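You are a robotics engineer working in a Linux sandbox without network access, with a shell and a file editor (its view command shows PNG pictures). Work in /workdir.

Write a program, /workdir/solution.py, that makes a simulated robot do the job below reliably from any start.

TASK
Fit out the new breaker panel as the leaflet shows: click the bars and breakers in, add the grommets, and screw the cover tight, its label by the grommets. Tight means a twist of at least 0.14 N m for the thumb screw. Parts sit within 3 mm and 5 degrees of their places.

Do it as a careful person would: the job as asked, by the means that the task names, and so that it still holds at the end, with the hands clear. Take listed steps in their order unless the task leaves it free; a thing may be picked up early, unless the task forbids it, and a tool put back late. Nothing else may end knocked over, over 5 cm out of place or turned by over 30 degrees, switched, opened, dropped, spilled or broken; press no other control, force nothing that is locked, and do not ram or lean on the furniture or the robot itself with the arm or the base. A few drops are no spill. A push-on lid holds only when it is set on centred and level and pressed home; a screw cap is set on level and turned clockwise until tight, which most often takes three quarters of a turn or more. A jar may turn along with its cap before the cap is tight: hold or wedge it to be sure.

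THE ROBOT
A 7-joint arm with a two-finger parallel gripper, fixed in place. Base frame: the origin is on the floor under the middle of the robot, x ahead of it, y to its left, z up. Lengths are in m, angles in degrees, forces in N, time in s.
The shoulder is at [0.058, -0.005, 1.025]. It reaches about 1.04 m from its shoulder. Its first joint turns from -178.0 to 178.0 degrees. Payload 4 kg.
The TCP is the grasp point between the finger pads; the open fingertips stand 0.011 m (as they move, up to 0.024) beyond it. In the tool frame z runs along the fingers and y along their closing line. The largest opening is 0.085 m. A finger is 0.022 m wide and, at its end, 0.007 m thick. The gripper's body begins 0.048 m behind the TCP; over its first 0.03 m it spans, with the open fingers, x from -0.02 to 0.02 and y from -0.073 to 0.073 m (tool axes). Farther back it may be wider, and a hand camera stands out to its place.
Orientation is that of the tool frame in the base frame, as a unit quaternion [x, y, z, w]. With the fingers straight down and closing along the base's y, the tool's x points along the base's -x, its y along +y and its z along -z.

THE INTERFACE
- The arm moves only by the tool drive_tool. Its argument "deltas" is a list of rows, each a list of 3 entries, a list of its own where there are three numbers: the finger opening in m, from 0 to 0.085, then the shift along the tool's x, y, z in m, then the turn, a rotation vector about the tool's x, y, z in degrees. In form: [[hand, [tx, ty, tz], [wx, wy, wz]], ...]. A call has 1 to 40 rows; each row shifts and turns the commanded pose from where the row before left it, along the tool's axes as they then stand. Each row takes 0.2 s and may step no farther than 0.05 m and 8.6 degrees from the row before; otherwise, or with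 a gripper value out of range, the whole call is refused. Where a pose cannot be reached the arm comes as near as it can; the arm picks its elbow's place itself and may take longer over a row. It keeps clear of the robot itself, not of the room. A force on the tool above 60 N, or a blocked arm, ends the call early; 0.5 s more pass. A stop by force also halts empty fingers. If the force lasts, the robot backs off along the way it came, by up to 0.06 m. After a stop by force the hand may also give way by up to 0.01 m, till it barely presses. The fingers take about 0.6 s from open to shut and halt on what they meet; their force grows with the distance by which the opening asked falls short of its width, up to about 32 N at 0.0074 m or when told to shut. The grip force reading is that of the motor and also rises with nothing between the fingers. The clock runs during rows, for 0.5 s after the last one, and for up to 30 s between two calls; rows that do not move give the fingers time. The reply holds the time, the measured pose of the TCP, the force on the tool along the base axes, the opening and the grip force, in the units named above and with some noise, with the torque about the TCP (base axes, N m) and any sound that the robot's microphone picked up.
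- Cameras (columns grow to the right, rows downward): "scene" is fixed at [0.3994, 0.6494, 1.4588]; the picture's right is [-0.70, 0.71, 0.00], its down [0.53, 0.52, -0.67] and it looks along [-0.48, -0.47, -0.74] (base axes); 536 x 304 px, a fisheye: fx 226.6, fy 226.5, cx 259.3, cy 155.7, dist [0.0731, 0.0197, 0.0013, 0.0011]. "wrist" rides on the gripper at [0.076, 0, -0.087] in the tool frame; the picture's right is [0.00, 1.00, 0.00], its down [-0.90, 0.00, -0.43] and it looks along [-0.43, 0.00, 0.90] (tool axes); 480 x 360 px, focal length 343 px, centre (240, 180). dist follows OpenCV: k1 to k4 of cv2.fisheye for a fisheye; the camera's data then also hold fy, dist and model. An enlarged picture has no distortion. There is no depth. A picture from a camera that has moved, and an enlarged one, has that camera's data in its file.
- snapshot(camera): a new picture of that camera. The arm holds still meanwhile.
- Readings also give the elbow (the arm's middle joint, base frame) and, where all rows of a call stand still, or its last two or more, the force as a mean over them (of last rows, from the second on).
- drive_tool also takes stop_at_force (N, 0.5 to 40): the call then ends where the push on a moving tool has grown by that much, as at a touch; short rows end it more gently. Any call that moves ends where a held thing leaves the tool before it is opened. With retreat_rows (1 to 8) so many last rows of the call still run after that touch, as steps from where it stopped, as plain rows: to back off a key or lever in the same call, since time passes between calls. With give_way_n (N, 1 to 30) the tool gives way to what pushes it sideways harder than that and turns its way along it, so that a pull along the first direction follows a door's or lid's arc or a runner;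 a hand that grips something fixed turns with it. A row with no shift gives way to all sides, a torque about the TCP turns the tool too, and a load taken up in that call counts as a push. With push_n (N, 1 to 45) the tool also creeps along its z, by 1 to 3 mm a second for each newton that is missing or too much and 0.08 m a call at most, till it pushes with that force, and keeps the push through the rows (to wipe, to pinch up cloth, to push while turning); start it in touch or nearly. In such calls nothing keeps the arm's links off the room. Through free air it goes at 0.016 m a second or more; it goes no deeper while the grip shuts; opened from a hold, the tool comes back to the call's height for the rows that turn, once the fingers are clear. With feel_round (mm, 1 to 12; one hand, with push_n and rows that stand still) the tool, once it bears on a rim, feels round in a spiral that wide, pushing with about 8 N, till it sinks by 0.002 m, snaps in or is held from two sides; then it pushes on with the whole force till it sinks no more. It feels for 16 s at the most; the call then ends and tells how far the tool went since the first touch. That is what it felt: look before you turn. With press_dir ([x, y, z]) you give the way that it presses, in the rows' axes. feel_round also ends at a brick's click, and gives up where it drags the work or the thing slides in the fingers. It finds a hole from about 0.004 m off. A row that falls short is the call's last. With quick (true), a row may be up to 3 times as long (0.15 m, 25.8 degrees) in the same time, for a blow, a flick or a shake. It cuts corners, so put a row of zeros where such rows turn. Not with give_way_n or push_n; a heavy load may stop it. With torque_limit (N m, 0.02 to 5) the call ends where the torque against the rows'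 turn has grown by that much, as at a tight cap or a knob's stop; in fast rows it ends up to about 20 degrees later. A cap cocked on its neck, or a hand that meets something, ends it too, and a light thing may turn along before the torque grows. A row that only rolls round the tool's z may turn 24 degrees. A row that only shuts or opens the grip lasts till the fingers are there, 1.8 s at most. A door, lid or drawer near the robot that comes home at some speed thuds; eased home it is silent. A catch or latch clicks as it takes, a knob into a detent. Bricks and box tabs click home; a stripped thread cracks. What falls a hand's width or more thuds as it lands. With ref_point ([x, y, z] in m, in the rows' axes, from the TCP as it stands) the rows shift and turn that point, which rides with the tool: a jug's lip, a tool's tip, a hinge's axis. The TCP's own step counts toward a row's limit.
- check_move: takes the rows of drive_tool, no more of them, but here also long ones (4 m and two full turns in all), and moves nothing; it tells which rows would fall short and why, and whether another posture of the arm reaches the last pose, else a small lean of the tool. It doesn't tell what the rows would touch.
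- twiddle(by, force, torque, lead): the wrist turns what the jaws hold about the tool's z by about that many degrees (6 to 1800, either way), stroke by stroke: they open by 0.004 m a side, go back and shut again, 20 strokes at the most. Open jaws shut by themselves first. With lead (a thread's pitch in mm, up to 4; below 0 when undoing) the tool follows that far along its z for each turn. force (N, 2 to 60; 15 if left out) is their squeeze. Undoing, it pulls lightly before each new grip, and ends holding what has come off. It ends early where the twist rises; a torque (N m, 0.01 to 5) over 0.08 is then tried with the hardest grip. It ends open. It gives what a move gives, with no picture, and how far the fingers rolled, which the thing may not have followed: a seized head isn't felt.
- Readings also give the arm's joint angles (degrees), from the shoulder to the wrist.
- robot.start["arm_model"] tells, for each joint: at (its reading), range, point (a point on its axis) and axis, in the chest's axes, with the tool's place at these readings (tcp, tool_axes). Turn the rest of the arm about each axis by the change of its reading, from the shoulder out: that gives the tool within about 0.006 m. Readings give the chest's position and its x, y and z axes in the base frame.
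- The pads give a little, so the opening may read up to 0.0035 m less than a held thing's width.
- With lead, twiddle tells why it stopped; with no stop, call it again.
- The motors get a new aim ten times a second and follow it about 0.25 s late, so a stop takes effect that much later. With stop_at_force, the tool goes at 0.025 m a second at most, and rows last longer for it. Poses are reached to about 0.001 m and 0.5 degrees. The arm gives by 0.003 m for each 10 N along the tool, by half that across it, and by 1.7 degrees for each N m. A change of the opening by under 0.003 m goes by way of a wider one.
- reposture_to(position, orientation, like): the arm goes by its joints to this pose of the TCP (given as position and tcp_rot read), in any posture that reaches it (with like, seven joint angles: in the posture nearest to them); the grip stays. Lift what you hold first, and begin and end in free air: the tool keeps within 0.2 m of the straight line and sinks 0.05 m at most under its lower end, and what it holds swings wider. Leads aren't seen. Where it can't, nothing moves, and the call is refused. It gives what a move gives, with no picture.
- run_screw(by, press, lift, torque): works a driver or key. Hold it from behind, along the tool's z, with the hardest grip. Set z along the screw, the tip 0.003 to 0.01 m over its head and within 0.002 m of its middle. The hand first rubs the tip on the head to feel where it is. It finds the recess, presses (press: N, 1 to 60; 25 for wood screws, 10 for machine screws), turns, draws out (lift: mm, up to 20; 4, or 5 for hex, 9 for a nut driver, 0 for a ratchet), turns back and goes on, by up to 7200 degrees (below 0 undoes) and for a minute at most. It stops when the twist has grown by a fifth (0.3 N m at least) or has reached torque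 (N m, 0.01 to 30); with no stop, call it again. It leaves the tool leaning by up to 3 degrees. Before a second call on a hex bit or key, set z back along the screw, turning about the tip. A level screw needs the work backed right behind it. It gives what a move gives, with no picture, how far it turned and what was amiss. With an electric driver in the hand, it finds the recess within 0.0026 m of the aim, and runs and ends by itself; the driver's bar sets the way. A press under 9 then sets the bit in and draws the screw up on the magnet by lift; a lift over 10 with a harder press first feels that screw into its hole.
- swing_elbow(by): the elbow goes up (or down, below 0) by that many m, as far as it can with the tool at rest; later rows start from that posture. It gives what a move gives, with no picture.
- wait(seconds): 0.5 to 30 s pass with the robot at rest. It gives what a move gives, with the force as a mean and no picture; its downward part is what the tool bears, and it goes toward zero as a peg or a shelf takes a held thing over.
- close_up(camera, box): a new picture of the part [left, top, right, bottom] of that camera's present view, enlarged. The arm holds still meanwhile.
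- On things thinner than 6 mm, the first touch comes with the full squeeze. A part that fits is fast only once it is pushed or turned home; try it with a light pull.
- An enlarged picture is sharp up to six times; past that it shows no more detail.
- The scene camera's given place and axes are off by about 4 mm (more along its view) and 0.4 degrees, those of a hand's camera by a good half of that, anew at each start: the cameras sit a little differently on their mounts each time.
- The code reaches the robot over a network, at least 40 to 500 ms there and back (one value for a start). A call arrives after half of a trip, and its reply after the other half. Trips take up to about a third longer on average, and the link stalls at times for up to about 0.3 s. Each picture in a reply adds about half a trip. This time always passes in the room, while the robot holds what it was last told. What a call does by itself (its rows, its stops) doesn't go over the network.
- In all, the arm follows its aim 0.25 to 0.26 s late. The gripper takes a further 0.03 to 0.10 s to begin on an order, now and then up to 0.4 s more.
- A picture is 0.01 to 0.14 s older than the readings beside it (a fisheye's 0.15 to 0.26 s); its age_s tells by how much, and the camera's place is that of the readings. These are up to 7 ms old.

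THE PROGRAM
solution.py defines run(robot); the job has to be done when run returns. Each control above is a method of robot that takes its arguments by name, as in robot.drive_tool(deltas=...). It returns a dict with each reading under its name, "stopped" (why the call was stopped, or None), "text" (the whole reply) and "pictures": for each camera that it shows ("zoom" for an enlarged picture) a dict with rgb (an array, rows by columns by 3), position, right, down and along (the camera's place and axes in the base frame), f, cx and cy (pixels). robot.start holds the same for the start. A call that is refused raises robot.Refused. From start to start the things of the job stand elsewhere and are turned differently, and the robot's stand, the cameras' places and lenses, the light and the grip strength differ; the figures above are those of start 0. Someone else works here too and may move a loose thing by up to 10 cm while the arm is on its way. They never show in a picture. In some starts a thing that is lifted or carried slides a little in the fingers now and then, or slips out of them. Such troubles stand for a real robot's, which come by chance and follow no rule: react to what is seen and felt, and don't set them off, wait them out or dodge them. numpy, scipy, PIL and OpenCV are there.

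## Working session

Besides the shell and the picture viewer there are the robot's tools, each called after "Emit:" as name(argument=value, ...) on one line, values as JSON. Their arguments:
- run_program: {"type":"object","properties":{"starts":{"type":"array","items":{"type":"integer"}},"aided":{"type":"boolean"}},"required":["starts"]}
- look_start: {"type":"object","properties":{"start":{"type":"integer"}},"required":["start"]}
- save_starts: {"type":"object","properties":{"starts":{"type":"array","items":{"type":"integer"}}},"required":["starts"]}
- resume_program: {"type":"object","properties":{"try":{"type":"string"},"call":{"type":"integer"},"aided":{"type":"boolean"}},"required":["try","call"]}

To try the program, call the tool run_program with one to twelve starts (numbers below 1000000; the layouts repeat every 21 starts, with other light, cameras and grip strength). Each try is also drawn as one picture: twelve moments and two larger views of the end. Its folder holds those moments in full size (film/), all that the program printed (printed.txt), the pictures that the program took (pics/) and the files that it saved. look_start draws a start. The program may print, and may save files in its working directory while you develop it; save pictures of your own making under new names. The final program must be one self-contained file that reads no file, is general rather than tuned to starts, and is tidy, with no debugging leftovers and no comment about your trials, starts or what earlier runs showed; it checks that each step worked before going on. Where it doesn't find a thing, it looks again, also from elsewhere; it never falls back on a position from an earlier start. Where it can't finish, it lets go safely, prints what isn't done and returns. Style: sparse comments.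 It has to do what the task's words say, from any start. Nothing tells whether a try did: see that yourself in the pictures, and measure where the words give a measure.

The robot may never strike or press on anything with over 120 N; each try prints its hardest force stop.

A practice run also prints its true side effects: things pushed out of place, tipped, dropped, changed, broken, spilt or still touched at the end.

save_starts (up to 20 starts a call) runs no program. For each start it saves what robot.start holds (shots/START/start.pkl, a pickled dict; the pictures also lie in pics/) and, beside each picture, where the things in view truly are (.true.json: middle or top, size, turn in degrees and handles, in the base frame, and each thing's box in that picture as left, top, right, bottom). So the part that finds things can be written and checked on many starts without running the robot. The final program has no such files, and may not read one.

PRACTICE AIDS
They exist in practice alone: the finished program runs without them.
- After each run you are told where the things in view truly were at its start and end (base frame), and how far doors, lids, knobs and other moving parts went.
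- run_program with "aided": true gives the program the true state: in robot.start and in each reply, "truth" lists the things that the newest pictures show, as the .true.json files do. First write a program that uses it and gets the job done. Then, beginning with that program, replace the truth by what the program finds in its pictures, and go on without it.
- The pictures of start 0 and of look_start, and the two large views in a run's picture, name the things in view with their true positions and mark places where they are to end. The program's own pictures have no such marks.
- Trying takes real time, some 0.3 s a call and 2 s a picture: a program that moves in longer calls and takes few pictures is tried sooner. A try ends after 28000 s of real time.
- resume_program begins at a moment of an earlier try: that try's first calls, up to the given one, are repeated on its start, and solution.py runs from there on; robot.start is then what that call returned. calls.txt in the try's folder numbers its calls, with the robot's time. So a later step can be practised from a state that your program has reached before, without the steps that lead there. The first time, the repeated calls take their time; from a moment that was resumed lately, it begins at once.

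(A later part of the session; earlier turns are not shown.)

```bash
cd /workdir; cat src/g_job.py
```

```text
# ---------------------------------------------------------------- handling

HEAD, THREAD, LEAD = 0.019, 0.005, 0.0008
TIGHT, HARD = 0.145, 0.24
TRIES = ((1, 0), (-1, 0), (0, 1), (0, -1), (1, 1), (-1, -1), (1, -1), (-1, 1), (2, 0), (-2, 0), (0, 2), (0, -2))


class Seat:
    """A place in the box (mm): where a part ends, from where it goes in and how hard it is pushed."""

    def __init__(self, shape, x, y, z, entry, push, clicks=False, aside=0):
        self.shape, self.spot, self.push, self.clicks = shape, np.array([x, y, z]) * MM, push, clicks
        self.entry, self.aside, self.thing = entry * MM, aside * MM, None
        self.hover = np.array([self.aside, 0, self.entry + 0.012])

    @property
    def filled(self):
        return self.thing is not None and self.thing.placed


def leaflet_seats():
    """Bars, breakers from the left, grommets, cover and screws, in the leaflet's order."""
    seats = [Seat(NEUTRAL_BAR, 0, 65, SEAT, 5.5, 10, True), Seat(GROUND_BAR, 0, -65, SEAT, 5.5, 10, True)]
    left = -6 * PITCH
    for shape in (MAIN, DOUBLE, RED_20, BLUE_15, YELLOW_GF, RED_20, RED_20, BLUE_15, YELLOW_GF, BLUE_15):
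        width = PITCH * (2 if shape in (MAIN, DOUBLE) else 1)
        seats.append(Seat(shape, left + width / 2, 0, BUS, 6.5, 14, True, 15))
        left += width
    seats += [Seat(GROMMET, x, -93, NOTCH, RIM - NOTCH, 8) for x in (-80, 0, 80)]
    seats += [Seat(COVER, 0, 0, RIM, 10, 4)]
    return seats + [Seat(SCREW, x, y, RIM - 6, 9, 3) for x, y in HOLES]


class Crank:
    """The arc on which the tool goes round a screw, clockwise from begin to end (degrees)."""

    def __init__(self, arm, seated, hold, begin, end):
        self.arm, self.seated, self.hold, self.begin, self.end = arm, seated, hold, begin, end
        self.start = seated * Pose(R=about(2, begin)) * hold
        self.pace = 18 if np.linalg.norm(hold.p[:2]) < MM and hold.R[2, 2] < -0.999 else 8.2

    @property
    def angle(self):
        return self.begin + 20 - (self.begin + 20 - (self.seated.inverse() * self.arm.pose * self.hold.inverse()).yaw) % 360

    def swivel(self, to, pace, sink=0, **options):
        angles = np.linspace(self.angle, to, int(abs(to - self.angle) / pace) + 2)
        arc = self.seated * Pose(np.outer(np.linspace(0, sink, len(angles)), -UP), about(2, angles)) * self.hold
        self.arm.follow(Pose.join([Pose.stack([self.arm.pose]), arc[1:]]), quick=pace > 8.5, **options)

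    def twist(self, by, pace, torque):
        """Turns on by that much or to the arc's end; True if the screw withstands the torque."""
        to = max(self.angle - by, self.end)
        self.swivel(to, pace, 0.0003 + (self.angle - to) / 360 * LEAD, torque_limit=torque)
        return 'torque' in self.arm.stopped

    def go_back(self):
        self.swivel(self.begin, self.pace, settle=1)
        if np.linalg.norm(self.arm.pose.p - self.start.p) > 0.0015 or angle_of(self.arm.pose.R @ self.start.R.T) > 3:
            self.arm.home_in(self.start, 0.001, 2)


class Fitter(Planner):
    def __init__(self, robot):
        super().__init__(robot)
        self.seats = leaflet_seats()
        self.held = self.hold = self.width = None

    @property
    def held_pose(self):
        return self.arm.pose * self.hold.inverse()

    def opening_for(self, tool, width, world):
        """The widest useful opening that keeps the fingers off the neighbours."""
        rooms = np.array([0.009, 0.006, 0.0045, ROOM])
        tools = Pose.stack([tool])
        gap = np.array([self.room(tools, width, world, room)[0] for room in rooms])
        return min(width + 2 * rooms[np.argmax(gap >= min(gap[-1], 0.004) - 3e-4)], 0.085)

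    def inspect(self, thing):
        """Measures the thing anew from where the hand is."""
        shape, view = thing.shape, self.arm.picture()
        seen = Sighting(self.evidence(shape, [view], thing), thing.pose, FLAT, (4, 3, 2, 1.5, 1, 0.7))
        log(' inspect', shape.name, seen.fit, seen.colour, seen.edge, (seen.pose.p - thing.pose.p) / MM, turn_vector(seen.pose.R @ thing.pose.R.T)[2])
        keep(self, 'inspect', view, shape, seen.pose)
        if seen.fit < 0.45 or seen.edge < 0.25 and seen.colour < 0.2:
            thing.lose()
            raise Mishap(f'the {shape.name} is not where it was')
        if thing.views and self.slack(shape, thing.pose) is FREE:
            seen = self.sight(self.evidence(shape, thing.views + [view], thing), thing.pose)
        thing.pose = seen.pose
        self.review([view], thing.middle, 0.15, thing)
        if self.lost():
            raise Mishap('a neighbour is not where it was')

    def approach(self, thing, move):
        """Brings the fingers round the thing, or beside it; gives their opening."""
        arm, world = self.arm, self.solids(thing)

        def opening():
            if move.rough:
                return min(move.width + 2 * move.slop, 0.085)
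            return self.opening_for(thing.pose * move.hold, move.width, world)

        arm.opening = opening()
        reached = self.travel((thing.pose * move.hold).backed(0.055))
        if reached:
            self.inspect(thing)
            tool = thing.pose * move.hold
            if self.room(Pose.stack([tool]), move.width, world, move.slop)[0] < -0.002:
                raise Mishap(f'the {thing.shape.name} needs another grip')
            arm.opening, arm.aim = opening(), arm.pose
            arm.move(tool.backed(0.04), settle=1)
            if arm.move(tool, step=0.01, stop_at_force=5) or np.linalg.norm(arm.pose.p - tool.p) < 0.003:
                arm.home_in(tool, 0.0008, 2)
                return arm.opening
            log(' blocked', (arm.pose.p - tool.p) / MM, arm.force, arm.stopped[:40])
            self.let_go(arm.opening)
        self.misses.append(thing.pose * move.hold)
        if reached:
            thing.lose()
        raise Mishap(f'the {thing.shape.name} was not reached')

    def pick(self, thing, move):
        arm, opening = self.arm, self.approach(thing, move)
        tool = thing.pose * move.hold
        arm.grip(0 if move.rough else move.width - 0.011)
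        arm.hold_still(1)
        log(' grip', arm.width / MM, (arm.pose.p - tool.p) / MM, arm.force)
        if not (arm.width > 0.004 if move.rough else -0.004 < arm.width - move.width < 0.0028):
            self.misses.append(tool)
            self.let_go(opening)
            thing.lose()
            raise Mishap(f'the {thing.shape.name} was missed')
        off = arm.pose.R.T @ (tool.p - arm.pose.p)
        twist = turn_vector(arm.pose.R.T @ tool.R)
        self.hold = move.hold * Pose(off * [1, 0, 1], about(1, twist[1])).inverse()
        self.held, self.width, thing.views = thing, max(move.width, arm.width * move.rough), []

    def slide(self, thing, move):
        """Drags or pushes the thing over what it lies on; it has to be looked for afterwards."""
        arm, opening = self.arm, self.approach(thing, move)
        self.misses.append(arm.pose)
        arm.grip(0)
        start = arm.pose
        arm.move(arm.aim.moved(move.push + UP * MM), step=0.005, stop_at_force=15)
        log(' slid', arm.width / MM, (arm.pose.p - start.p) @ self.panel.R / MM, arm.force, arm.stopped[:40])
        thing.pose = thing.pose.moved((arm.pose.p - start.p) * [1, 1, 0])
        thing.lose()
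        if not move.width:
            arm.move(arm.aim.moved(-0.003 * unit(move.push)))
        self.let_go(opening)

    def let_go(self, opening):
        """Opens the fingers and draws them back."""
        arm = self.arm
        arm.grip(opening)
        self.held = None
        arm.move(arm.aim.backed(0.025), step=0.008, stop_at_force=8)
        arm.move(arm.aim.backed(0.03), step=0.015, settle=2)

    def check_grip(self):
        arm, thing = self.arm, self.held
        if 'left the tool' in arm.stopped or arm.width < arm.opening + 0.003:
            thing.pose, self.held = self.held_pose, None
            log(' DROP', thing.shape.name, self.panel.inverse().of(thing.middle) / MM, arm.width, arm.heard)
            thing.lose()
            arm.move(arm.aim.raised(0.06), step=0.02)
            raise Mishap(f'the {thing.shape.name} slipped out of the fingers')

    def carry(self, pose):
        """Takes the held thing to a pose, low and slowly."""
        arm, thing = self.arm, self.held
        for margin in (0.03,) * (thing.shape is COVER) + (0.014, 0.009, 0.005):
            stops = self.way(pose * self.hold, self.load(thing.shape, self.hold, self.width), self.solids(thing), margin, laden=True)
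            arrived = stops and arm.move(*stops, step=0.02, angle=4 if thing.shape is COVER else 8.2, settle=2)
            log(' carry', arrived, arm.force, arm.moment, stops and [q.p[2] - self.table for q in stops], arm.stopped)
            self.check_grip()
            if arrived:
                return
        raise Mishap(f'there is no way to carry the {thing.shape.name}')

    def look_in_hand(self):
        """Measures how the thing sits in the fingers, since it may have slid."""
        arm, shape = self.arm, self.held.shape
        arm.hold_still(1)
        self.check_grip()
        view = arm.picture().expect(self.scenery(self.held))

        def fit(pose, slack):
            pose, fits = align(shape, pose, [view], slack, (2, 1.5, 1, 0.5, 0.3, 0.3), arm.pose.R)
            return fits.mean(), pose

        slack = (0.003, 0.0005, 0.003, 0.05, 0.05, 0.005) if shape is COVER else (0.002, 0.0001, 0.002, 0.002, 0.03, 0.002)
        steady = fit(self.held_pose, (0.0007, 0.0001, 0.0001, 0.002, 0.002, 0.002))[0]
        slid, pose = max((fit(self.held_pose.raised(-slide), slack) for slide in (0, 0.003, 0.006, 0.009)), key=lambda f: f[0])
        log(' in hand', shape.name, steady, slid, (pose.of(shape.middle) - self.held_pose.of(shape.middle)) @ self.panel.R / MM, turn_vector(arm.pose.R.T @ pose.R @ self.held_pose.R.T @ arm.pose.R))
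        keep(self, 'hand', view, shape, self.held_pose)
        if slid > max(steady + 0.12, 0.5):
            self.hold = pose.inverse() * arm.pose

    def lower(self, target, force, beyond):
        """Goes straight down till the force is met; gives the height that is left."""
        arm = self.arm
        arm.move(arm.aim.raised(target.p[2] - self.held_pose.p[2] - beyond), step=0.004, stop_at_force=force, settle=1)
        log(' lower', (self.held_pose.p - target.p) @ self.panel.R / MM, arm.force, arm.heard, arm.stopped[:50])
        self.check_grip()
        return self.held_pose.p[2] - target.p[2]

    def feel(self, target, force):
        self.arm.feel_down(force, 3)
        log(' felt', (self.held_pose.p - target.p) @ self.panel.R / MM, self.arm.force, self.arm.heard)
        self.check_grip()
        return self.held_pose.p[2] - target.p[2]

    def hover(self, pose, within=0.0004):
        self.arm.move(pose * self.hold, step=0.008, settle=1)
        self.check_grip()
        self.arm.home_in(pose * self.hold, within)
        self.check_grip()

    def release(self):
        thing, arm = self.held, self.arm
        thing.pose = self.held_pose
        self.let_go(self.opening_for(arm.pose, self.width, self.solids(thing)))

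    def set_down(self, target):
        thing = self.held
        self.carry(target.raised(0.012))
        self.look_in_hand()
        self.hover(target.raised(0.005), 0.001)
        self.lower(target, 5 if thing.shape is COVER else 2, 0.03)
        self.release()
        thing.pose = thing.shape.levelled(thing.pose, self.table) or thing.pose

    def put_aside(self):
        """Sets down what is in the hand: on a free place, or else right where it is."""
        arm, thing = self.arm, self.held
        thing.pose = self.held_pose
        for target in list(self.havens(thing, self.solids(thing))):
            with contextlib.suppress(Mishap):
                if self.held:
                    self.set_down(target)
        if self.held:
            arm.move(arm.aim.raised(self.table - arm.aim.p[2]), step=0.005, stop_at_force=6)
            self.release()
        thing.lose()

    def holds_fast(self):
        """Tries the part with a light pull."""
        arm = self.arm
        held = not arm.move(arm.aim.raised(0.008), step=0.002, stop_at_force=5)
        log(' pull', held, arm.force, arm.stopped[:50])
        self.check_grip()
        return held

    def push_in(self, seat, target, feeling):
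        """One try at pushing the held part home from where it hovers."""
        arm = self.arm
        left = self.lower(target, seat.push, 0.008)
        for _ in range(feeling):
            if 'snap' not in arm.heard and left > 0.0025:
                left = self.feel(target, seat.push)
        if not seat.clicks:
            return left < (0.01 if seat.shape is GROMMET else 0.0025)
        if 'snap' not in arm.heard and left < 0.0035:
            left = self.lower(target, 2 * seat.push, 0.014)
        return 'snap' in arm.heard or left < 0.001 and self.holds_fast()

    def insert(self, seat, target):
        """Pushes the held part home, trying round about where it lands on an edge."""
        arm, thing = self.arm, self.held
        for i, (dx, dy) in enumerate(((0, 0),) * 2 + TRIES):
            if i in (0, 1, 4, 8):
                self.look_in_hand()
            self.hover(target.moved(self.panel.R @ [dx * MM, dy * MM, seat.entry + 0.003]))
            if self.push_in(seat, target, (i < 2 and seat.shape is not COVER) * (1 + (seat.shape is SCREW))):
                self.release()
                thing.pose, thing.fast = target, seat.clicks
                return
            arm.move(arm.aim.raised(target.p[2] + seat.entry + 0.005 - self.held_pose.p[2]), step=0.005)
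            self.check_grip()
        self.misses.append(target * self.hold)
        raise Mishap(f'the {thing.shape.name} does not go in')

    def verify(self, thing):
        """Looks whether the part sits where it was put."""
        shape, target = thing.shape, thing.pose
        if shape is COVER:
            self.measure(thing)
            holes = np.c_[HOLES, np.zeros(4)] * MM
            off = thing.pose.of(holes) - target.of(holes)
            log(' holes', off @ self.panel.R / MM)
            if np.linalg.norm(off[:, :2], axis=1).max() > 0.0022 or np.abs(off[:, 2]).max() > 0.0025:
                raise Mishap('the cover is not in its place')
            thing.pose = Pose(np.r_[thing.pose.p[:2], target.p[2]], about(2, thing.pose.yaw))
        else:
            view = self.arm.picture()
            slack = (0.0007, 0.0007, 0.004) if shape is SCREW else (0.003,) * 3
            seen = Sighting(self.evidence(shape, [view], thing), target, slack + (0.03,) * 3, (3, 2, 1.5, 1, 0.7))
            keep(self, 'placed', view, shape, target)
            off, twist = seen.pose.of(shape.middle) - thing.middle, between(seen.pose.R[:, 2], target.R[:, 2])
            log(' verify', seen.fit, seen.colour, seen.edge, off @ self.panel.R / MM, turn_vector(seen.pose.R @ target.R.T) @ self.panel.R)
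            if not thing.fast and (seen.fit < 0.45 or np.linalg.norm(off) > 0.0028 or twist > 5):
                thing.lose()
                raise Mishap(f'the {shape.name} is not in its place')
        thing.placed = True

    def sits_in(self, thing, goal):
        shape = thing.shape
        return np.linalg.norm(thing.middle - goal.of(shape.middle)) < 0.002 and shape.apart(thing.pose.R, goal.R) < 4

    def advance(self, seat, loose):
        """Makes one move with one of the loose things."""
        thing, move = self.next_move(loose, seat)
        seat.thing = thing
        if move.push is not None:
            self.slide(thing, move)
            return
        self.pick(thing, move)
        if move.final:
            self.carry(move.target.moved(self.panel.R @ seat.hover))
            self.insert(seat, move.target)
            self.verify(thing)
        else:
            self.set_down(move.target)
            if move.rough:
                thing.lose()

    def install(self, seat):
        shape, goal = seat.shape, self.panel * Pose(seat.spot)
        for _ in range(16):
            try:
                while self.lost():
                    self.seek(self.lost()[0])
                loose = [thing for thing in self.things if thing.shape is shape and not thing.placed]
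                loose.sort(key=lambda thing: (not self.sits_in(thing, goal), thing is not seat.thing,
                                              np.linalg.norm(thing.middle - goal.p)))
                if shape in (GROMMET, SCREW) and self.sits_in(loose[0], goal):
                    seat.thing, loose[0].pose, loose[0].placed = loose[0], goal, True
                elif shape is COVER and not loose[0].views:
                    self.measure(loose[0])
                else:
                    self.advance(seat, loose)
            except Mishap as mishap:
                log('MISHAP', mishap)
                if self.held:
                    self.put_aside()
            if seat.filled:
                return
        raise Failure(f'the {shape.name} could not be fitted')

    def crank(self, seat):
        """The hold and arc that allow the longest turn about a screw."""
        grips, seated = grips_of(SCREW), self.panel * Pose(seat.spot - UP * THREAD)
        costs = self.options(SCREW, seated * Pose(np.zeros((3, 3)), about(2, [0, 5, 10])), self.solids(seat.thing), 65, 0.01)
        easy = costs.transpose(1, 0, 2).reshape(72, -1) < grips.cost + 3
        runs = np.zeros(easy.shape)
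        for i in range(144):
            runs[i % 72] = (runs[(i - 1) % 72] + 1) * easy[i % 72]
        merit = 2 * np.log(np.clip(runs, 0.01, 50)) - 2 * grips.cost - 2 * grips.poses.R[:, 2, 2]
        merit -= 20 * np.linalg.norm(grips.poses.p[:, :2], axis=1)
        top, g = np.unravel_index(merit.argmax(), merit.shape)
        log(' strokes', runs[top, g] * 5 - 5, grips.poses.p[g] / MM, grips.poses.R[g, :, 2], grips.cost[g])
        if runs[top, g] < 4:
            raise Failure('a thumb screw is out of reach')
        return Crank(self.arm, seated, grips.poses[g], 5 * top, 5 * (top + 1 - min(runs[top, g], 51)))

    def take_crank(self, seat):
        """Brings the open fingers round a screw's head."""
        arm = self.arm
        for _ in range(4):
            if abs(arm.joints[2]) > 20:
                self.travel(self.overview(0))
                self.unfold()
            crank, arm.opening = self.crank(seat), HEAD + 0.009
            if self.travel(crank.start.backed(0.035)):
                if arm.move(crank.start, step=0.008, stop_at_force=6):
                    arm.home_in(crank.start, 0.0006, 3)
                    return crank
                self.let_go(arm.opening)
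            self.misses += [crank.start] * 2
        raise Failure('there is no way to a thumb screw')

    def tighten(self, seat):
        """Runs the screw down stroke by stroke till, freshly gripped, it withstands the twist that counts as tight."""
        arm, crank, turned = self.arm, self.take_crank(seat), 0
        opening, needed = arm.opening, 360 * THREAD / LEAD
        while turned < 2 * needed:
            arm.grip(0)
            if abs(arm.width - HEAD) > 0.004:
                break
            tight = turned > 0.75 * needed and crank.twist(20, 4, TIGHT)
            hard = crank.twist(30, 6, HARD) if tight else crank.twist(360, crank.pace, HARD)
            log('  stroke', int(turned), int(crank.begin - crank.angle), tight, hard, arm.width / MM, arm.force, arm.heard)
            if tight:
                seat.thing.pose, seat.thing.fast = crank.seated, True
                break
            turned += max(crank.begin - crank.angle, 40)
            arm.grip(opening)
            crank.go_back()
        self.let_go(opening)

    def fit_out(self):
        self.survey()
        for count, seat in enumerate(self.seats, 1):
            if seat.shape is COVER:
                self.review(self.look_twice(self.on_panel(0, -60, 60), 0.3), self.panel.p, 0.2)
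            for earlier in self.seats[:count]:
                if not earlier.filled:
                    self.install(earlier)
                if seat.shape is SCREW and earlier.shape is GROMMET:
                    earlier.thing.fast = True
            log('FILLED', count - 1)
        for seat in self.seats[-len(HOLES):]:
            self.tighten(seat)
        self.verify(self.seats[-len(HOLES) - 1].thing)

    def stand_clear(self):
        """Leaves the hand empty, open and above the work."""
        if self.held:
            self.put_aside()
        if self.panel is not None and self.travel(self.overview(0)):
            self.arm.grip(0.085)

    def undone(self):
        missing = [f'{seat.shape.name} not fitted' for seat in self.seats if not seat.filled]
        return missing + ['thumb screw not known to be tight' for seat in self.seats[-len(HOLES):]
                          if seat.filled and not seat.thing.fast]


def run(robot):
    fitter = Fitter(robot)
    for step in (fitter.fit_out, fitter.stand_clear):
        try:
            step()
        except (Failure, Mishap, robot.Refused) as trouble:
            print(f'Stopped: {trouble}.')
    undone = fitter.undone()
    print('Not done: ' + ', '.join(undone) + '.' if undone else 'The panel is fitted out and its cover is tight.')
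```

```bash
cd /workdir; cat src/d_arm.py src/e_scene.py
```

```text
# ---------------------------------------------------------------- arm

DOWN = np.diag([-1.0, 1.0, -1.0])
STILL = [0.0, 0.0, 0.0]


class Arm:
    """Turns poses into rows and keeps track of the commanded pose."""

    def __init__(self, robot):
        self.robot, start = robot, robot.start
        self.mount, self.bias, self.tone = Pose(), EYE, TABLE_TONE
        self.read(start)
        self.aim, self.opening = self.pose, 0.085
        points = np.array(start['arm_model']['point']) + start['chest position']
        self.shoulder = np.r_[points[0, :2], points[1, 2]]
        self.upper, self.fore = np.linalg.norm(points[3] - points[1]), np.linalg.norm(points[5] - points[3])
        self.wrist = np.linalg.norm(points[5] - start['position']) - 0.002
        self.lens = self.pose.inverse() * camera_pose(start['pictures']['wrist'])

    @property
    def pose(self):
        return Pose(self.reading.p, self.bias @ self.reading.R)

    def read(self, reply):
        self.reading = Pose(reply['position'], Rotation.from_quat(reply['tcp_rot']).as_matrix())
        self.width, self.joints = reply['gripper_width'], np.array(reply['joint angles'])
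        self.force = np.array(reply.get('mean force', reply['wrist_force']))
        self.stopped, self.heard = reply['stopped'] or '', str(reply.get('heard', ''))

    def posture(self, poses):
        """Joint angles with the elbow up, and the shoulder's distance from the wrist."""
        x, z = poses.R[..., 0], poses.R[..., 2]
        w = poses.p - z * self.wrist - self.shoulder
        span, a, b = np.linalg.norm(w, axis=-1), self.upper, self.fore
        bend = np.degrees(np.arccos(np.clip((span ** 2 - a * a - b * b) / (2 * a * b), -1, 1)))
        lift = between(w, UP) - np.degrees(np.arccos(np.clip((a * a + span ** 2 - b * b) / (2 * a * span), -1, 1)))
        pan = np.degrees(np.arctan2(w[..., 1], w[..., 0]))
        frame = about(2, pan) @ about(1, lift + bend)
        v = np.einsum('...i,...ij->...j', z, frame)
        twist, pitch = np.degrees(np.arctan2(v[..., 1], v[..., 0])), between(v, UP)
        v = np.einsum('...i,...ij->...j', -x, frame @ about(2, twist) @ about(1, pitch))
        roll = -np.degrees(np.arctan2(v[..., 1], v[..., 0]))
        return np.stack([pan, lift, 0 * pan, bend, -twist, pitch, roll], -1), span

    def strain(self, poses):
        """0 for an easy pose, over 1 for one out of reach."""
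        q, span = self.posture(poses)
        full = self.upper + self.fore
        terms = [(span - full + 0.036) / 0.03, (q[..., 3] - 122) / 16, (q[..., 5] - 100) / 13, (28 - q[..., 5]) / 18,
                 (np.abs(q[..., 4]) - 85) / 35, (np.abs(q[..., 6]) - 135) / 27, (2 - q[..., 1]) / 25]
        return np.maximum(np.max(terms, 0), 0)

    def drawn_in(self, poses, span):
        """The poses, moved level toward the shoulder where the wrist would be farther from it than the span."""
        w = poses.p - poses.R[..., 2] * self.wrist - self.shoulder
        span = np.maximum(span, self.upper + self.fore - 0.008)
        excess = np.maximum(np.hypot(w[:, 0], w[:, 1]) - np.sqrt(np.maximum(span ** 2 - w[:, 2] ** 2, 0)), 0)
        return poses.moved(-unit(w * [1, 1, 0]) * excess[:, None])

    def line(self, start, end, count):
        """Poses from start to end, rolling the way that the last joint allows."""
        lean = swing(start.R[:, 2], end.R[:, 2])
        rest = (turn(lean) @ start.R).T @ end.R
        roll = np.degrees(np.arctan2(rest[1, 0], rest[0, 0]))
        t = np.linspace(0, 1, 13)

        def at(t, roll):
            return Pose(start.p + np.outer(t, end.p - start.p), turn(np.outer(t, lean)) @ start.R @ about(2, t * roll))

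        last = np.unwrap(self.posture(at(t, roll))[0][:, 6], period=360)
        if abs(last[-1]) > 180 and abs(roll) > 20:
            roll -= 360 * np.sign(roll)
        return self.drawn_in(at(np.linspace(0, 1, count + 1), roll), self.posture(Pose.stack([start, end]))[1].max())

    def route(self, stops, start=None, step=0.045, angle=8.2):
        """The poses that the rows lead through, the start first."""
        poses = [Pose.stack([start or self.aim])]
        for end in stops:
            begin = poses[-1][-1]
            rough = self.line(begin, end, 12)
            turned = angle_of(transposed(rough.R[:-1]) @ rough.R[1:]).max() * 12
            count = int(max(12 * np.linalg.norm(np.diff(rough.p, axis=0), axis=1).max() / step, turned / angle)) + 1
            poses.append(self.line(begin, end, count)[1:])
        return Pose.join(poses)

    def follow(self, route, settle=0, **options):
        """Drives along a route that begins at the commanded pose; True if nothing stopped it."""
        steps, heard = route[:-1].inverse() * route[1:], ''
        rows = [[self.opening, shift.tolist(), twist.tolist()] for shift, twist in zip(steps.p, turn_vector(steps.R))]
        rows += [[self.opening, STILL, STILL]] * settle
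        for first in range(0, len(rows), 40):
            self.read(self.robot.drive_tool(deltas=rows[first:first + 40], **options))
            heard = self.heard = heard + self.heard
            if self.stopped:
                self.aim = self.pose
                return False
        self.aim = route[-1]
        if np.linalg.norm(self.force) < 7 and not options:
            off = self.pose.p - self.aim.p
            if np.linalg.norm(off) > 0.006 or angle_of(self.pose.R @ self.aim.R.T) > 3:
                self.aim, self.stopped = self.pose, 'fell short'
                return False
            self.aim = Pose(self.aim.p + 0.25 * off, turn(0.25 * turn_vector(self.pose.R @ self.aim.R.T)) @ self.aim.R)
        return True

    def move(self, *stops, step=0.045, angle=8.2, settle=0, **options):
        return self.follow(self.route(stops, step=step, angle=angle), settle, **options)

    def home_in(self, target, within=0.0004, tries=5):
        """Corrects the tool's pose by its readings, in free air."""
        for _ in range(tries):
            off, twist = target.p - self.pose.p, turn_vector(target.R @ self.pose.R.T)
            if np.linalg.norm(off * [1, 1, 0.5]) < within and np.linalg.norm(twist) < 900 * within:
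                break
            self.aim = self.pose
            if not self.move(Pose(self.pose.p + 0.7 * off, turn(0.7 * twist) @ self.pose.R), step=0.01, settle=1):
                return False
        self.aim = self.pose
        return True

    def hold_still(self, rows=2):
        self.read(self.robot.drive_tool(deltas=[[self.opening, STILL, STILL]] * rows))

    def feel_down(self, force, width):
        """Presses straight down and feels round for a way in."""
        self.read(self.robot.drive_tool(deltas=[[self.opening, STILL, STILL]] * 3, push_n=force, feel_round=width,
                                        press_dir=(self.pose.R.T @ -UP).tolist()))
        self.aim = self.pose

    def grip(self, opening):
        self.opening = float(np.clip(opening, 0, 0.085))
        self.hold_still(1)

    def reposture(self, pose):
        like = self.posture(pose)[0]
        try:
            self.read(self.robot.reposture_to(position=pose.p.tolist(), like=like.tolist(),
                                              orientation=Rotation.from_matrix(pose.R).as_quat().tolist()))
        except self.robot.Refused:
            return False
        self.aim = self.pose if self.stopped else pose
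        return not self.stopped

    def picture(self, target=None, size=None):
        """A wrist picture, or an enlarged one of size metres about the target."""
        if target is not None:
            q = (self.pose * self.lens * self.mount).inverse().of(target)
            info = self.robot.start['pictures']['wrist']
            full = np.array(info['rgb'].shape[1::-1], float)
            half = full / 2 * np.clip(size / q[2] * info['f'] / full[1], 0.2, 1)
            centre = np.clip(q[:2] / q[2] * info['f'] + [info['cx'], info['cy']], half, full - half)
            if half[0] < 0.42 * full[0]:
                box = np.r_[centre - half, centre + half].round().astype(int).tolist()
                return View(self.robot.close_up(camera='wrist', box=box)['pictures']['zoom'], self)
        return View(self.robot.snapshot(camera='wrist')['pictures']['wrist'], self)

    def viewpoint(self, target, distance, heading, lean=0, roll=0):
        """The tool's pose for a camera that looks at the target, leaning from plumb toward heading."""
        tool = about(2, heading + 180) @ DOWN
        level = turn(swing((tool @ self.lens.R)[:, 2], -UP)) @ tool
        R = turn(about(2, heading)[:, 1] * -lean) @ about(2, roll) @ level
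        return Pose(target - (R @ self.lens.R)[:, 2] * distance - R @ self.lens.p, R)


# ---------------------------------------------------------------- looking round

TABLE_HEIGHT = 0.74
STOCK = ((LEAFLET, 1), (COVER, 1), (STRIP, 1), (DOUBLE, 1), (RED_20, 3), (BLUE_15, 3), (YELLOW_GF, 2), (MAIN, 1),
         (GROUND_BAR, 1), (NEUTRAL_BAR, 1), (GROMMET, 3), (SCREW, 4), (REST, 2))
FIXTURES = (LEAFLET, STRIP, REST)
UNSEEN_PARTS = Solids.of([(-650, 650, -275, 400, 0, 90)])
UNSEEN_LEAFLET = Solids.of([(-330, 380, 105, 400, 0, 130), (-330, 380, 170, 400, 0, 270)])
RISES = np.array([0, 6, 13, 21, 30, 40, 52, 66, 82, 100, 125, 155, 190, 240, 300]) * MM
TOUR = ((-380, 100, 420), (-380, -120, 420), (-100, -170, 360), (150, -170, 360), (430, -100, 450), (430, 50, 450))
WIDE_TOUR = tuple((x, y, 340) for y, xs in ((-170, range(-520, 521, 208)), (20, range(520, -521, -208)), (230, (-520, -320, 480)))
                  for x in xs)


class Failure(Exception):
    """The job cannot go on."""


class Mishap(Exception):
    """A step went wrong, and another try may mend it."""


class Thing:
    """pose is None while it is lost; last is where to look first."""

    def __init__(self, shape):
        self.shape, self.pose, self.last, self.views = shape, None, None, []
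        self.placed = self.fast = False

    @property
    def middle(self):
        return self.pose.of(self.shape.middle)

    def lose(self):
        if self.pose is not None and not self.fast:
            self.last, self.pose, self.placed, self.views = self.middle, None, False, []


class Sighting:
    """A pose fitted to pictures, and how well they bear it out."""

    def __init__(self, evidence, pose, slack, reaches):
        shape = evidence.shape
        self.pose, fits = align(shape, pose, evidence.views, slack, reaches)
        colour, self.area, edge, length = evidence.terms(Pose.stack([self.pose]), None)[:, 0]
        self.fit, self.colour, self.edge = fits.mean(), colour / (self.area + 1e-9), edge / (length + 1e-9)
        self.merit = np.sum(fits - 0.4) / len(shape.edges) + 0.5 * colour / shape.skin[:, 6].sum()
        self.share = len(fits) / len(shape.edges)
        coloured = self.colour > (-0.3 if shape in FIXTURES and self.edge > 0.6 else 0.05)
        self.sound = self.fit > 0.58 and self.edge > 0.28 and self.share > 0.2 and coloured


class Scout:
    """Knows where things are, and moves the hand among them."""

    def __init__(self, robot):
        self.arm, self.random = Arm(robot), np.random.default_rng(1)
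        self.panel, self.table, self.surveyed = None, TABLE_HEIGHT, False
        self.things = [Thing(shape) for shape, count in STOCK for _ in range(count)]

    def known(self, *without):
        return [thing for thing in self.things if thing.pose is not None and thing not in without]

    def solids(self, *without):
        if self.panel is None:
            return Solids.of([(-2000, 2000, -2000, 2000, 0, self.table / MM + 150)])
        fixed = [PANEL.solids, BENCH] + [UNSEEN_PARTS] * (not self.surveyed) + [UNSEEN_LEAFLET] * (self.things[0].pose is None)
        return Solids.join([Solids.join(fixed).at(self.panel)] + [t.shape.solids.at(t.pose) for t in self.known(*without)])

    def scenery(self, *without):
        return Solids.join([PANEL.looks.at(self.panel), BENCH.at(self.panel)]
                           + [t.shape.looks.at(t.pose) for t in self.known(*without)])

    def on_panel(self, x, y, z=0):
        return self.panel.of(np.array([x, y, z]) * MM)

    def from_edge(self, points):
        """How far points are inside the bench's outline."""
        top = BENCH[:1].at(self.panel)
        return (top.half[0] - np.abs((points - top.centre[0]) @ top.R[0]))[..., :2].min(-1)

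    def passable(self, route, body, world, margin):
        """Whether the route is in reach and keeps the margin; straight over its ends, their own room will do."""
        strain = self.arm.strain(route)
        if strain.max() > max(1, strain[0] + 0.05):
            return False
        gap = gaps(body, route, world, margin + MM).min(1)
        sweep = np.linalg.norm(np.diff(route.of(body.centre)[..., :2], axis=0), axis=-1).min(1)
        gone = np.r_[0, np.cumsum(sweep + 0.0004 * angle_of(transposed(route.R[:-1]) @ route.R[1:]))]
        wanted = np.minimum(margin, np.minimum(gap[0] + 0.4 * gone, gap[-1] + 0.4 * (gone[-1] - gone)))
        return bool(np.all(gap >= wanted - 3e-4))

    def arch(self, stops, body, world, margin, spread):
        """A way along the stops, lifted no higher than it takes to clear the world."""
        arm = self.arm
        legs = [arm.route([b], a, 0.02, 8)[1:] for a, b in zip(stops, stops[1:])]
        base, corners = Pose.join([Pose.stack(stops[:1])] + legs), np.cumsum([len(leg) for leg in legs])
        spans, z = arm.posture(base)[1], base.p[:, 2].copy()
        waiting, needs = np.arange(len(base)), np.full(len(base), -np.inf)
        for rise in RISES:
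            clear = gaps(body, arm.drawn_in(base[waiting].raised(rise), spans[waiting]), world, margin + MM).min(1) > margin
            needs[waiting[clear]] = z[waiting[clear]] + rise if rise else -np.inf
            waiting = waiting[~clear]
            if not len(waiting):
                break
        else:
            return None
        z, bends = np.maximum(z, maximum_filter1d(needs, spread)), [0]
        while bends[-1] < len(z) - 1:
            slopes = (z[bends[-1] + 1:] - z[bends[-1]]) / np.arange(1, len(z) - bends[-1])
            bends.append(bends[-1] + 1 + np.nonzero(slopes > slopes.max() - 1e-6)[0][-1])
        index = np.union1d(bends, corners)
        lifted = arm.drawn_in(base[index].moved(np.outer(np.interp(index, bends, z[bends]) - base.p[index, 2], UP)), spans[index])
        return [lifted[i] for i in range(len(index)) if i or z[0] > base.p[0, 2]] + stops[-1:] * int(z[-1] > base.p[-1, 2])

    def way(self, end, body, world, margin=0.015, start=None, laden=False):
        """The stops of a short and clear way, or None."""
        arm, start = self.arm, start or self.arm.aim
        half, plans = arm.line(start, end, 2)[1], [[start, end], [start, start.backed(0.05), end.backed(0.05), end]]
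        for radius, turns in itertools.product((0.66, 0.56, 0.46), ([half.R], [plumb(half.R)], [plumb(start.R), plumb(end.R)])):
            hub = np.r_[arm.shoulder[:2] + unit((half.p - arm.shoulder)[:2]) * radius, half.p[2]]
            plans.append([start] + [Pose(hub, R) for R in turns] + [end])

        def length(stops):
            poses = Pose.stack(stops)
            overboard = max(0.05 - self.from_edge(poses.p[1:]).min(), 0) if laden else 0
            return np.linalg.norm(np.diff(poses.p, axis=0), axis=1).sum() + 0.01 * len(stops) + 10 * overboard

        if self.passable(arm.route([end], start, 0.01, 4), body, world, margin):
            return [end]
        for plan, spread in itertools.product(sorted(plans, key=length), (3, 11)):
            stops = self.arch(plan, body, world, margin + 0.004, spread)
            if stops and self.passable(arm.route(stops, start, 0.01, 4), body, world, margin):
                return stops
        return None

    def travel(self, end, settle=2):
        """Takes the empty hand to a pose."""
        arm = self.arm
        for _ in range(3):
            stops = self.way(end, hand_shape(max(arm.opening, arm.width)), self.solids())
            if stops is None:
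                return False
            if arm.move(*stops, settle=settle):
                return True
            log('travel stopped', arm.stopped)
            if arm.stopped != 'fell short':
                arm.move(arm.aim.backed(0.02).raised(0.01))
        return False

    def viewpoints(self, target, distance, leans, others=()):
        """Clear poses that look at the target, the handiest and most unlike the other views first."""
        arm = self.arm
        poses = Pose.stack([arm.viewpoint(target, distance, heading, lean, roll) for lean in leans
                            for heading in range(0, 360, 30) for roll in range(0, 360 if lean else 1, 45)])
        strain, world = arm.strain(poses), self.solids()
        room = gaps(hand_shape(arm.opening), poses, world, 0.04).min(1)
        keep = (strain < 0.7) & (room > 0.016)
        poses, cost = poses[keep], (strain + 20 * (0.04 - room))[keep]
        eyes = (poses * arm.lens).p
        cost += np.linalg.norm(poses.p - arm.aim.p, axis=1) + angle_of(poses.R @ arm.aim.R.T) / 150
        cost += np.abs(arm.posture(poses)[0][:, 6] - arm.joints[6]) / 400
        for view in others:
            cost += 1.5 * np.maximum(1 - between(eyes - target, view.pose.p - target) / 45, 0)
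        cost += [3 * (world.distances(np.linspace(target + UP * 0.012, eye, 12)[2:]).min() < 0.002) for eye in eyes]
        return [poses[i] for i in np.argsort(cost)]

    def look_at(self, target, distance, leans=(15, 30), others=(), size=None):
        for extra in (0, 0.07, 0.15):
            for pose in self.viewpoints(target, distance + extra, leans + (40, 50) * (extra > 0), others)[:4]:
                if self.travel(pose):
                    return self.arm.picture(target if size else None, size)
        return self.arm.picture()

    def unfold(self):
        """Brings the arm into the elbow-up posture that the plans assume."""
        arm = self.arm
        heading = np.degrees(np.arctan2(*(arm.pose.p - arm.shoulder)[1::-1]))
        pose = self.overview(np.clip(heading, -35, 15))
        if abs(arm.joints[2]) > 8 and abs(arm.joints[0] - heading) > 90 or not arm.move(pose):
            arm.reposture(pose)
        if abs(arm.joints[2]) > 8:
            arm.reposture(pose)

    def overview(self, heading):
        return self.arm.viewpoint(np.r_[about(2, heading)[:2, 0] * 0.66, self.table], 0.52, heading, 12)

    def fit_panel(self, views):
        for view in views:
            view.expect(Solids.of([(-3000, 3000, -3000, 3000, 0, self.table / MM, WOOD)]))
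        found = Evidence(PANEL, views, self.random).search(
            lambda n: about(2, self.random.uniform(0, 360, n)), Floor(self.table), lambda p: p[:, 0] > 0.1, 5000)
        slack = (0.01, 0.01, 0.003, 0.005, 0.005, 0.1)
        fits = [align(PANEL, pose, views, slack, (8, 5, 3, 2, 1.5, 1)) for pose in found[:3]]
        if not fits:
            return None, 0
        best = max(fits, key=lambda fit: fit[1].mean())[0]
        fits += [align(PANEL, best * Pose([x * PITCH * MM, 0, 0]), views, slack, (4, 3, 2, 1)) for x in (-1, -0.5, 0.5, 1)]
        return max(((pose, fit.mean()) for pose, fit in fits), key=lambda fit: fit[1])

    def find_panel(self):
        arm = self.arm
        self.unfold()
        here = np.degrees(np.arctan2(*arm.pose.p[1::-1]))
        for heading in sorted((-35, 15), key=lambda h: abs(h - here)) + [-10, -60, 40, -85, 65]:
            self.travel(self.overview(heading))
            view = arm.picture()
            pose, fit = self.fit_panel([view])
            log('panel fit', fit)
            if fit > 0.6 and view.shows(pose.of(PANEL.corners)).mean() > 0.7:
                self.panel, arm.tone = pose, view.tone
                views = self.calibrate(view)
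                if views:
                    return views
                self.panel, self.table, arm.mount, arm.bias = None, TABLE_HEIGHT, Pose(), EYE
        raise Failure("the panel's box was not found")

    def calibrate(self, first):
        """Measures the box and the camera's seat on the hand together, from unlike views."""
        arm, views = self.arm, [first]
        for _ in range(5):
            poses = self.viewpoints(self.on_panel(0, 0, 40), 0.31, (10, 25, 38), views)
            unlike = [min(angle_of(pose.R @ view.tool.R.T) for view in views) for pose in poses]
            for i in sorted(range(len(poses)), key=lambda i: i / len(poses) - min(unlike[i], 80) / 60)[:6]:
                if self.travel(poses[i], settle=3):
                    views.append(arm.picture())
                    break
        slack = (0.01, 0.01, 0.003, 0.002, 0.002, 0.1)
        for reaches in ((10, 7, 5, 4, 3, 3), (3, 2, 1.5, 1, 0.7, 0.5, 0.5)):
            pose, fit = align(PANEL, self.panel, views, slack, reaches, calibrate=True)
            self.panel = Pose(pose.p, about(2, pose.yaw))
        self.table, arm.tone = self.panel.p[2] - 0.0004, np.median([view.tone for view in views], 0)
        log('calibrated', fit.mean(), self.panel.p, self.panel.yaw, arm.mount.p * 1000, turn_vector(arm.mount.R), turn_vector(arm.bias))
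        arm.aim = arm.pose
        return views if fit.mean() > 0.72 else None

    def evidence(self, shape, views, *without):
        world = self.scenery(*without)
        return Evidence(shape, [view.expect(world) for view in views], self.random)

    def slack(self, shape, pose):
        if shape in (COVER, LEAFLET) or abs(pose.of(shape.corners)[:, 2].min() - self.table) > 1e-4:
            return FREE
        return (0.01, 0.01, 0.003) + FLAT[3:] if shape is SCREW and pose.R[2, 2] > 0.99 else FLAT

    def sight(self, evidence, pose, twins=()):
        """The best fit of the shape near the pose, or near a turn of it that looks much the same."""
        shape, slack = evidence.shape, self.slack(evidence.shape, pose)
        found = [Sighting(evidence, pose, slack, (12, 8, 5, 4) * (shape in (COVER, LEAFLET)) + (3, 2, 1.5, 1, 0.7))]
        for R in twins:
            twin = shape.turned(found[0].pose, R)
            if slack is not FREE:
                twin = shape.resting(*twin.of(shape.middle)[:2], self.table, twin.R)
            found.append(Sighting(evidence, twin, slack, (2, 1.5, 1, 0.7)))
        return max(found, key=lambda sighting: sighting.merit)

    def take_stock(self, views):
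        """Looks in the pictures for all that is not found yet, standing as it is set out; gives the doubtful spots."""
        doubts = []
        for shape, _ in STOCK:
            wanted = [thing for thing in self.things if thing.shape is shape and thing.pose is None]
            if not wanted:
                continue
            evidence, spread = self.evidence(shape, views), 6 if shape in FIXTURES else 180
            poses = evidence.search(lambda n: about(2, self.panel.yaw + self.random.uniform(-spread, spread, n)) @ shape.rests[0],
                                    Floor(self.table + 0.012 * (shape is COVER)), lambda p: self.from_edge(p) > -0.03,
                                    1500 * len(wanted) + 1000, 3 * len(wanted) + 2)
            found = [self.sight(evidence, pose, [R for R in shape.twins if R[2, 2] > 0.9]) for pose in poses]
            for seen in sorted(found, key=lambda seen: -seen.merit):
                log(' stock', shape.name, self.panel.inverse().of(seen.pose.p) / MM, seen.fit, seen.colour, seen.edge, seen.merit, seen.share, self.intrusion(shape, seen.pose) / MM, len(wanted) and seen.sound and seen.merit > 0.2 and self.intrusion(shape, seen.pose) < 0.004)
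                if wanted and seen.merit > 0.1 and self.intrusion(shape, seen.pose) < 0.004:
                    if seen.sound and seen.merit > 0.2:
                        wanted.pop(0).pose = seen.pose
                    elif seen.fit > 0.45 and seen.colour > 0.1 and shape not in FIXTURES:
                        doubts.append((shape, seen.pose.of(shape.middle)))
        return doubts

    def intrusion(self, shape, pose, *without):
        """How deep the shape would stand in the box or in a known thing; screws stand in the strip and in the corners."""
        others = [PANEL.solids.at(self.panel)] + [thing.shape.solids.at(thing.pose) for thing in self.known(*without)]
        return -gaps(shape.solids[:1] if shape is SCREW else shape.solids, Pose.stack([pose]), Solids.join(others)).min()

    def lost(self):
        return [thing for thing in self.things if thing.pose is None and thing.shape not in FIXTURES]

    def clear_up(self, doubts):
        for shape, spot in doubts[:5]:
            if any(thing.shape is shape for thing in self.lost()):
                self.take_stock(self.look_twice(spot, 0.2 + shape.radius))

    def survey(self):
        views = self.find_panel()
        views += [self.look_at(self.on_panel(x, y), distance * MM) for x, y, distance in TOUR]
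        views.append(self.look_at(self.on_panel(0, 200, 150), 0.42, (40, 50)))
        self.clear_up(self.take_stock(views))
        for first in range(0, len(WIDE_TOUR), 3):
            if self.lost():
                more = [self.look_at(self.on_panel(x, y), distance * MM, (10, 20))
                        for x, y, distance in WIDE_TOUR[first:first + 3]]
                self.clear_up(self.take_stock(views[:6] + more))
        self.surveyed = True

    def any_turns(self, shape, flat):
        def turns(n):
            R = about(2, self.random.uniform(0, 360, n)) @ shape.rests[self.random.integers(len(shape.rests), size=n)]
            return R if flat else turn(self.random.normal(size=(n, 3)) * [25, 25, 0]) @ R
        return turns

    def hunt(self, thing, views, centre, radius):
        """Sightings of a thing that may lie in any way, on the bench or on other things; the best first."""
        shape, evidence = thing.shape, self.evidence(thing.shape, views, thing)

        def within(points):
            return np.linalg.norm((points - centre)[:, :2], axis=1) < radius

        heaps = Floor(self.table, self.solids(thing), centre)
        poses = evidence.search(self.any_turns(shape, True), Floor(self.table), within, 5000, 8)[:3]
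        poses += evidence.search(self.any_turns(shape, False), heaps, within, 8000, 10, tumble=True)[:4]
        found = [self.sight(evidence, shape.levelled(pose, self.table) or pose, shape.twins) for pose in poses]
        log(*[f'\n    hunt {shape.name} {fmt(self.panel.inverse().of(seen.pose.of(shape.middle)) / MM)} {fmt(seen.pose.R[2])} {fmt(np.array([seen.fit, seen.colour, seen.edge, seen.merit, seen.share]) * 100)} {fmt(self.intrusion(shape, seen.pose, thing) / MM)}' for seen in found])
        return sorted((seen for seen in found if self.intrusion(shape, seen.pose, thing) < 0.004), key=lambda seen: -seen.merit)

    def look_twice(self, target, distance):
        first = self.look_at(target, distance, (15, 25))
        return [first, self.look_at(target, distance, (15, 25), [first])]

    def review(self, views, centre, radius, *without):
        """Gives up the places of things near the centre that the pictures no longer bear out."""
        for thing in self.known(*without):
            if thing.shape not in FIXTURES and not thing.fast and np.linalg.norm(thing.middle - centre) < radius \
                    and any(view.shows(thing.middle, 25) for view in views):
                seen = Sighting(self.evidence(thing.shape, views, thing), thing.pose, FLAT, (3, 2, 1.5, 1))
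                log(' review', thing.shape.name, len(views), seen.share, seen.fit, seen.colour, seen.edge, (seen.pose.p - thing.pose.p) / MM)
                if seen.share > 0.2 * len(views) and seen.fit < 0.42 and seen.edge < 0.2:
                    thing.lose()

    def seek(self, thing):
        """Finds a lost thing: first round where it was, then all over the bench."""
        self.arm.grip(0.085)
        shape, big = thing.shape, thing.shape.radius
        spots = [np.r_[thing.last[:2], self.table + 0.03]] * 2 if thing.last is not None else []
        for spot in spots + [self.on_panel(x, y, 30) for x, y, _ in WIDE_TOUR]:
            views = self.look_twice(spot, 0.3 + big)
            self.review(views, spot, 0.25)
            for rough in self.hunt(thing, views, spot, 0.2)[:2]:
                if rough.fit > 0.5 and rough.colour > 0.1 and rough.share > 0.1:
                    thing.pose = rough.pose
                    views = self.look_twice(thing.middle, 0.17 + big)
                    found = self.hunt(thing, views, thing.middle, 0.03 + big)
                    found.append(self.sight(self.evidence(shape, views, thing), rough.pose, shape.twins))
                    best = max(found, key=lambda seen: seen.merit)
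                    thing.pose, thing.views = best.pose if best.sound else None, views
                    if best.sound:
                        keep(self, 'found', views[-1], shape, best.pose)
                        return
        raise Failure(f'a {shape.name} is nowhere to be found')

    def measure(self, thing):
        """Measures a thing from two sides."""
        views = self.look_twice(thing.middle, 0.2 + thing.shape.radius)
        seen = self.sight(self.evidence(thing.shape, views, thing), thing.pose)
        log(' measure', thing.shape.name, seen.fit, seen.colour, seen.edge, (seen.pose.p - thing.pose.p) @ self.panel.R / MM, turn_vector(seen.pose.R @ thing.pose.R.T) @ self.panel.R)
        keep(self, 'measure', views[-1], thing.shape, seen.pose)
        if not seen.sound:
            thing.lose()
            raise Mishap(f'the {thing.shape.name} is not where it was')
        thing.pose, thing.views = seen.pose, views
```

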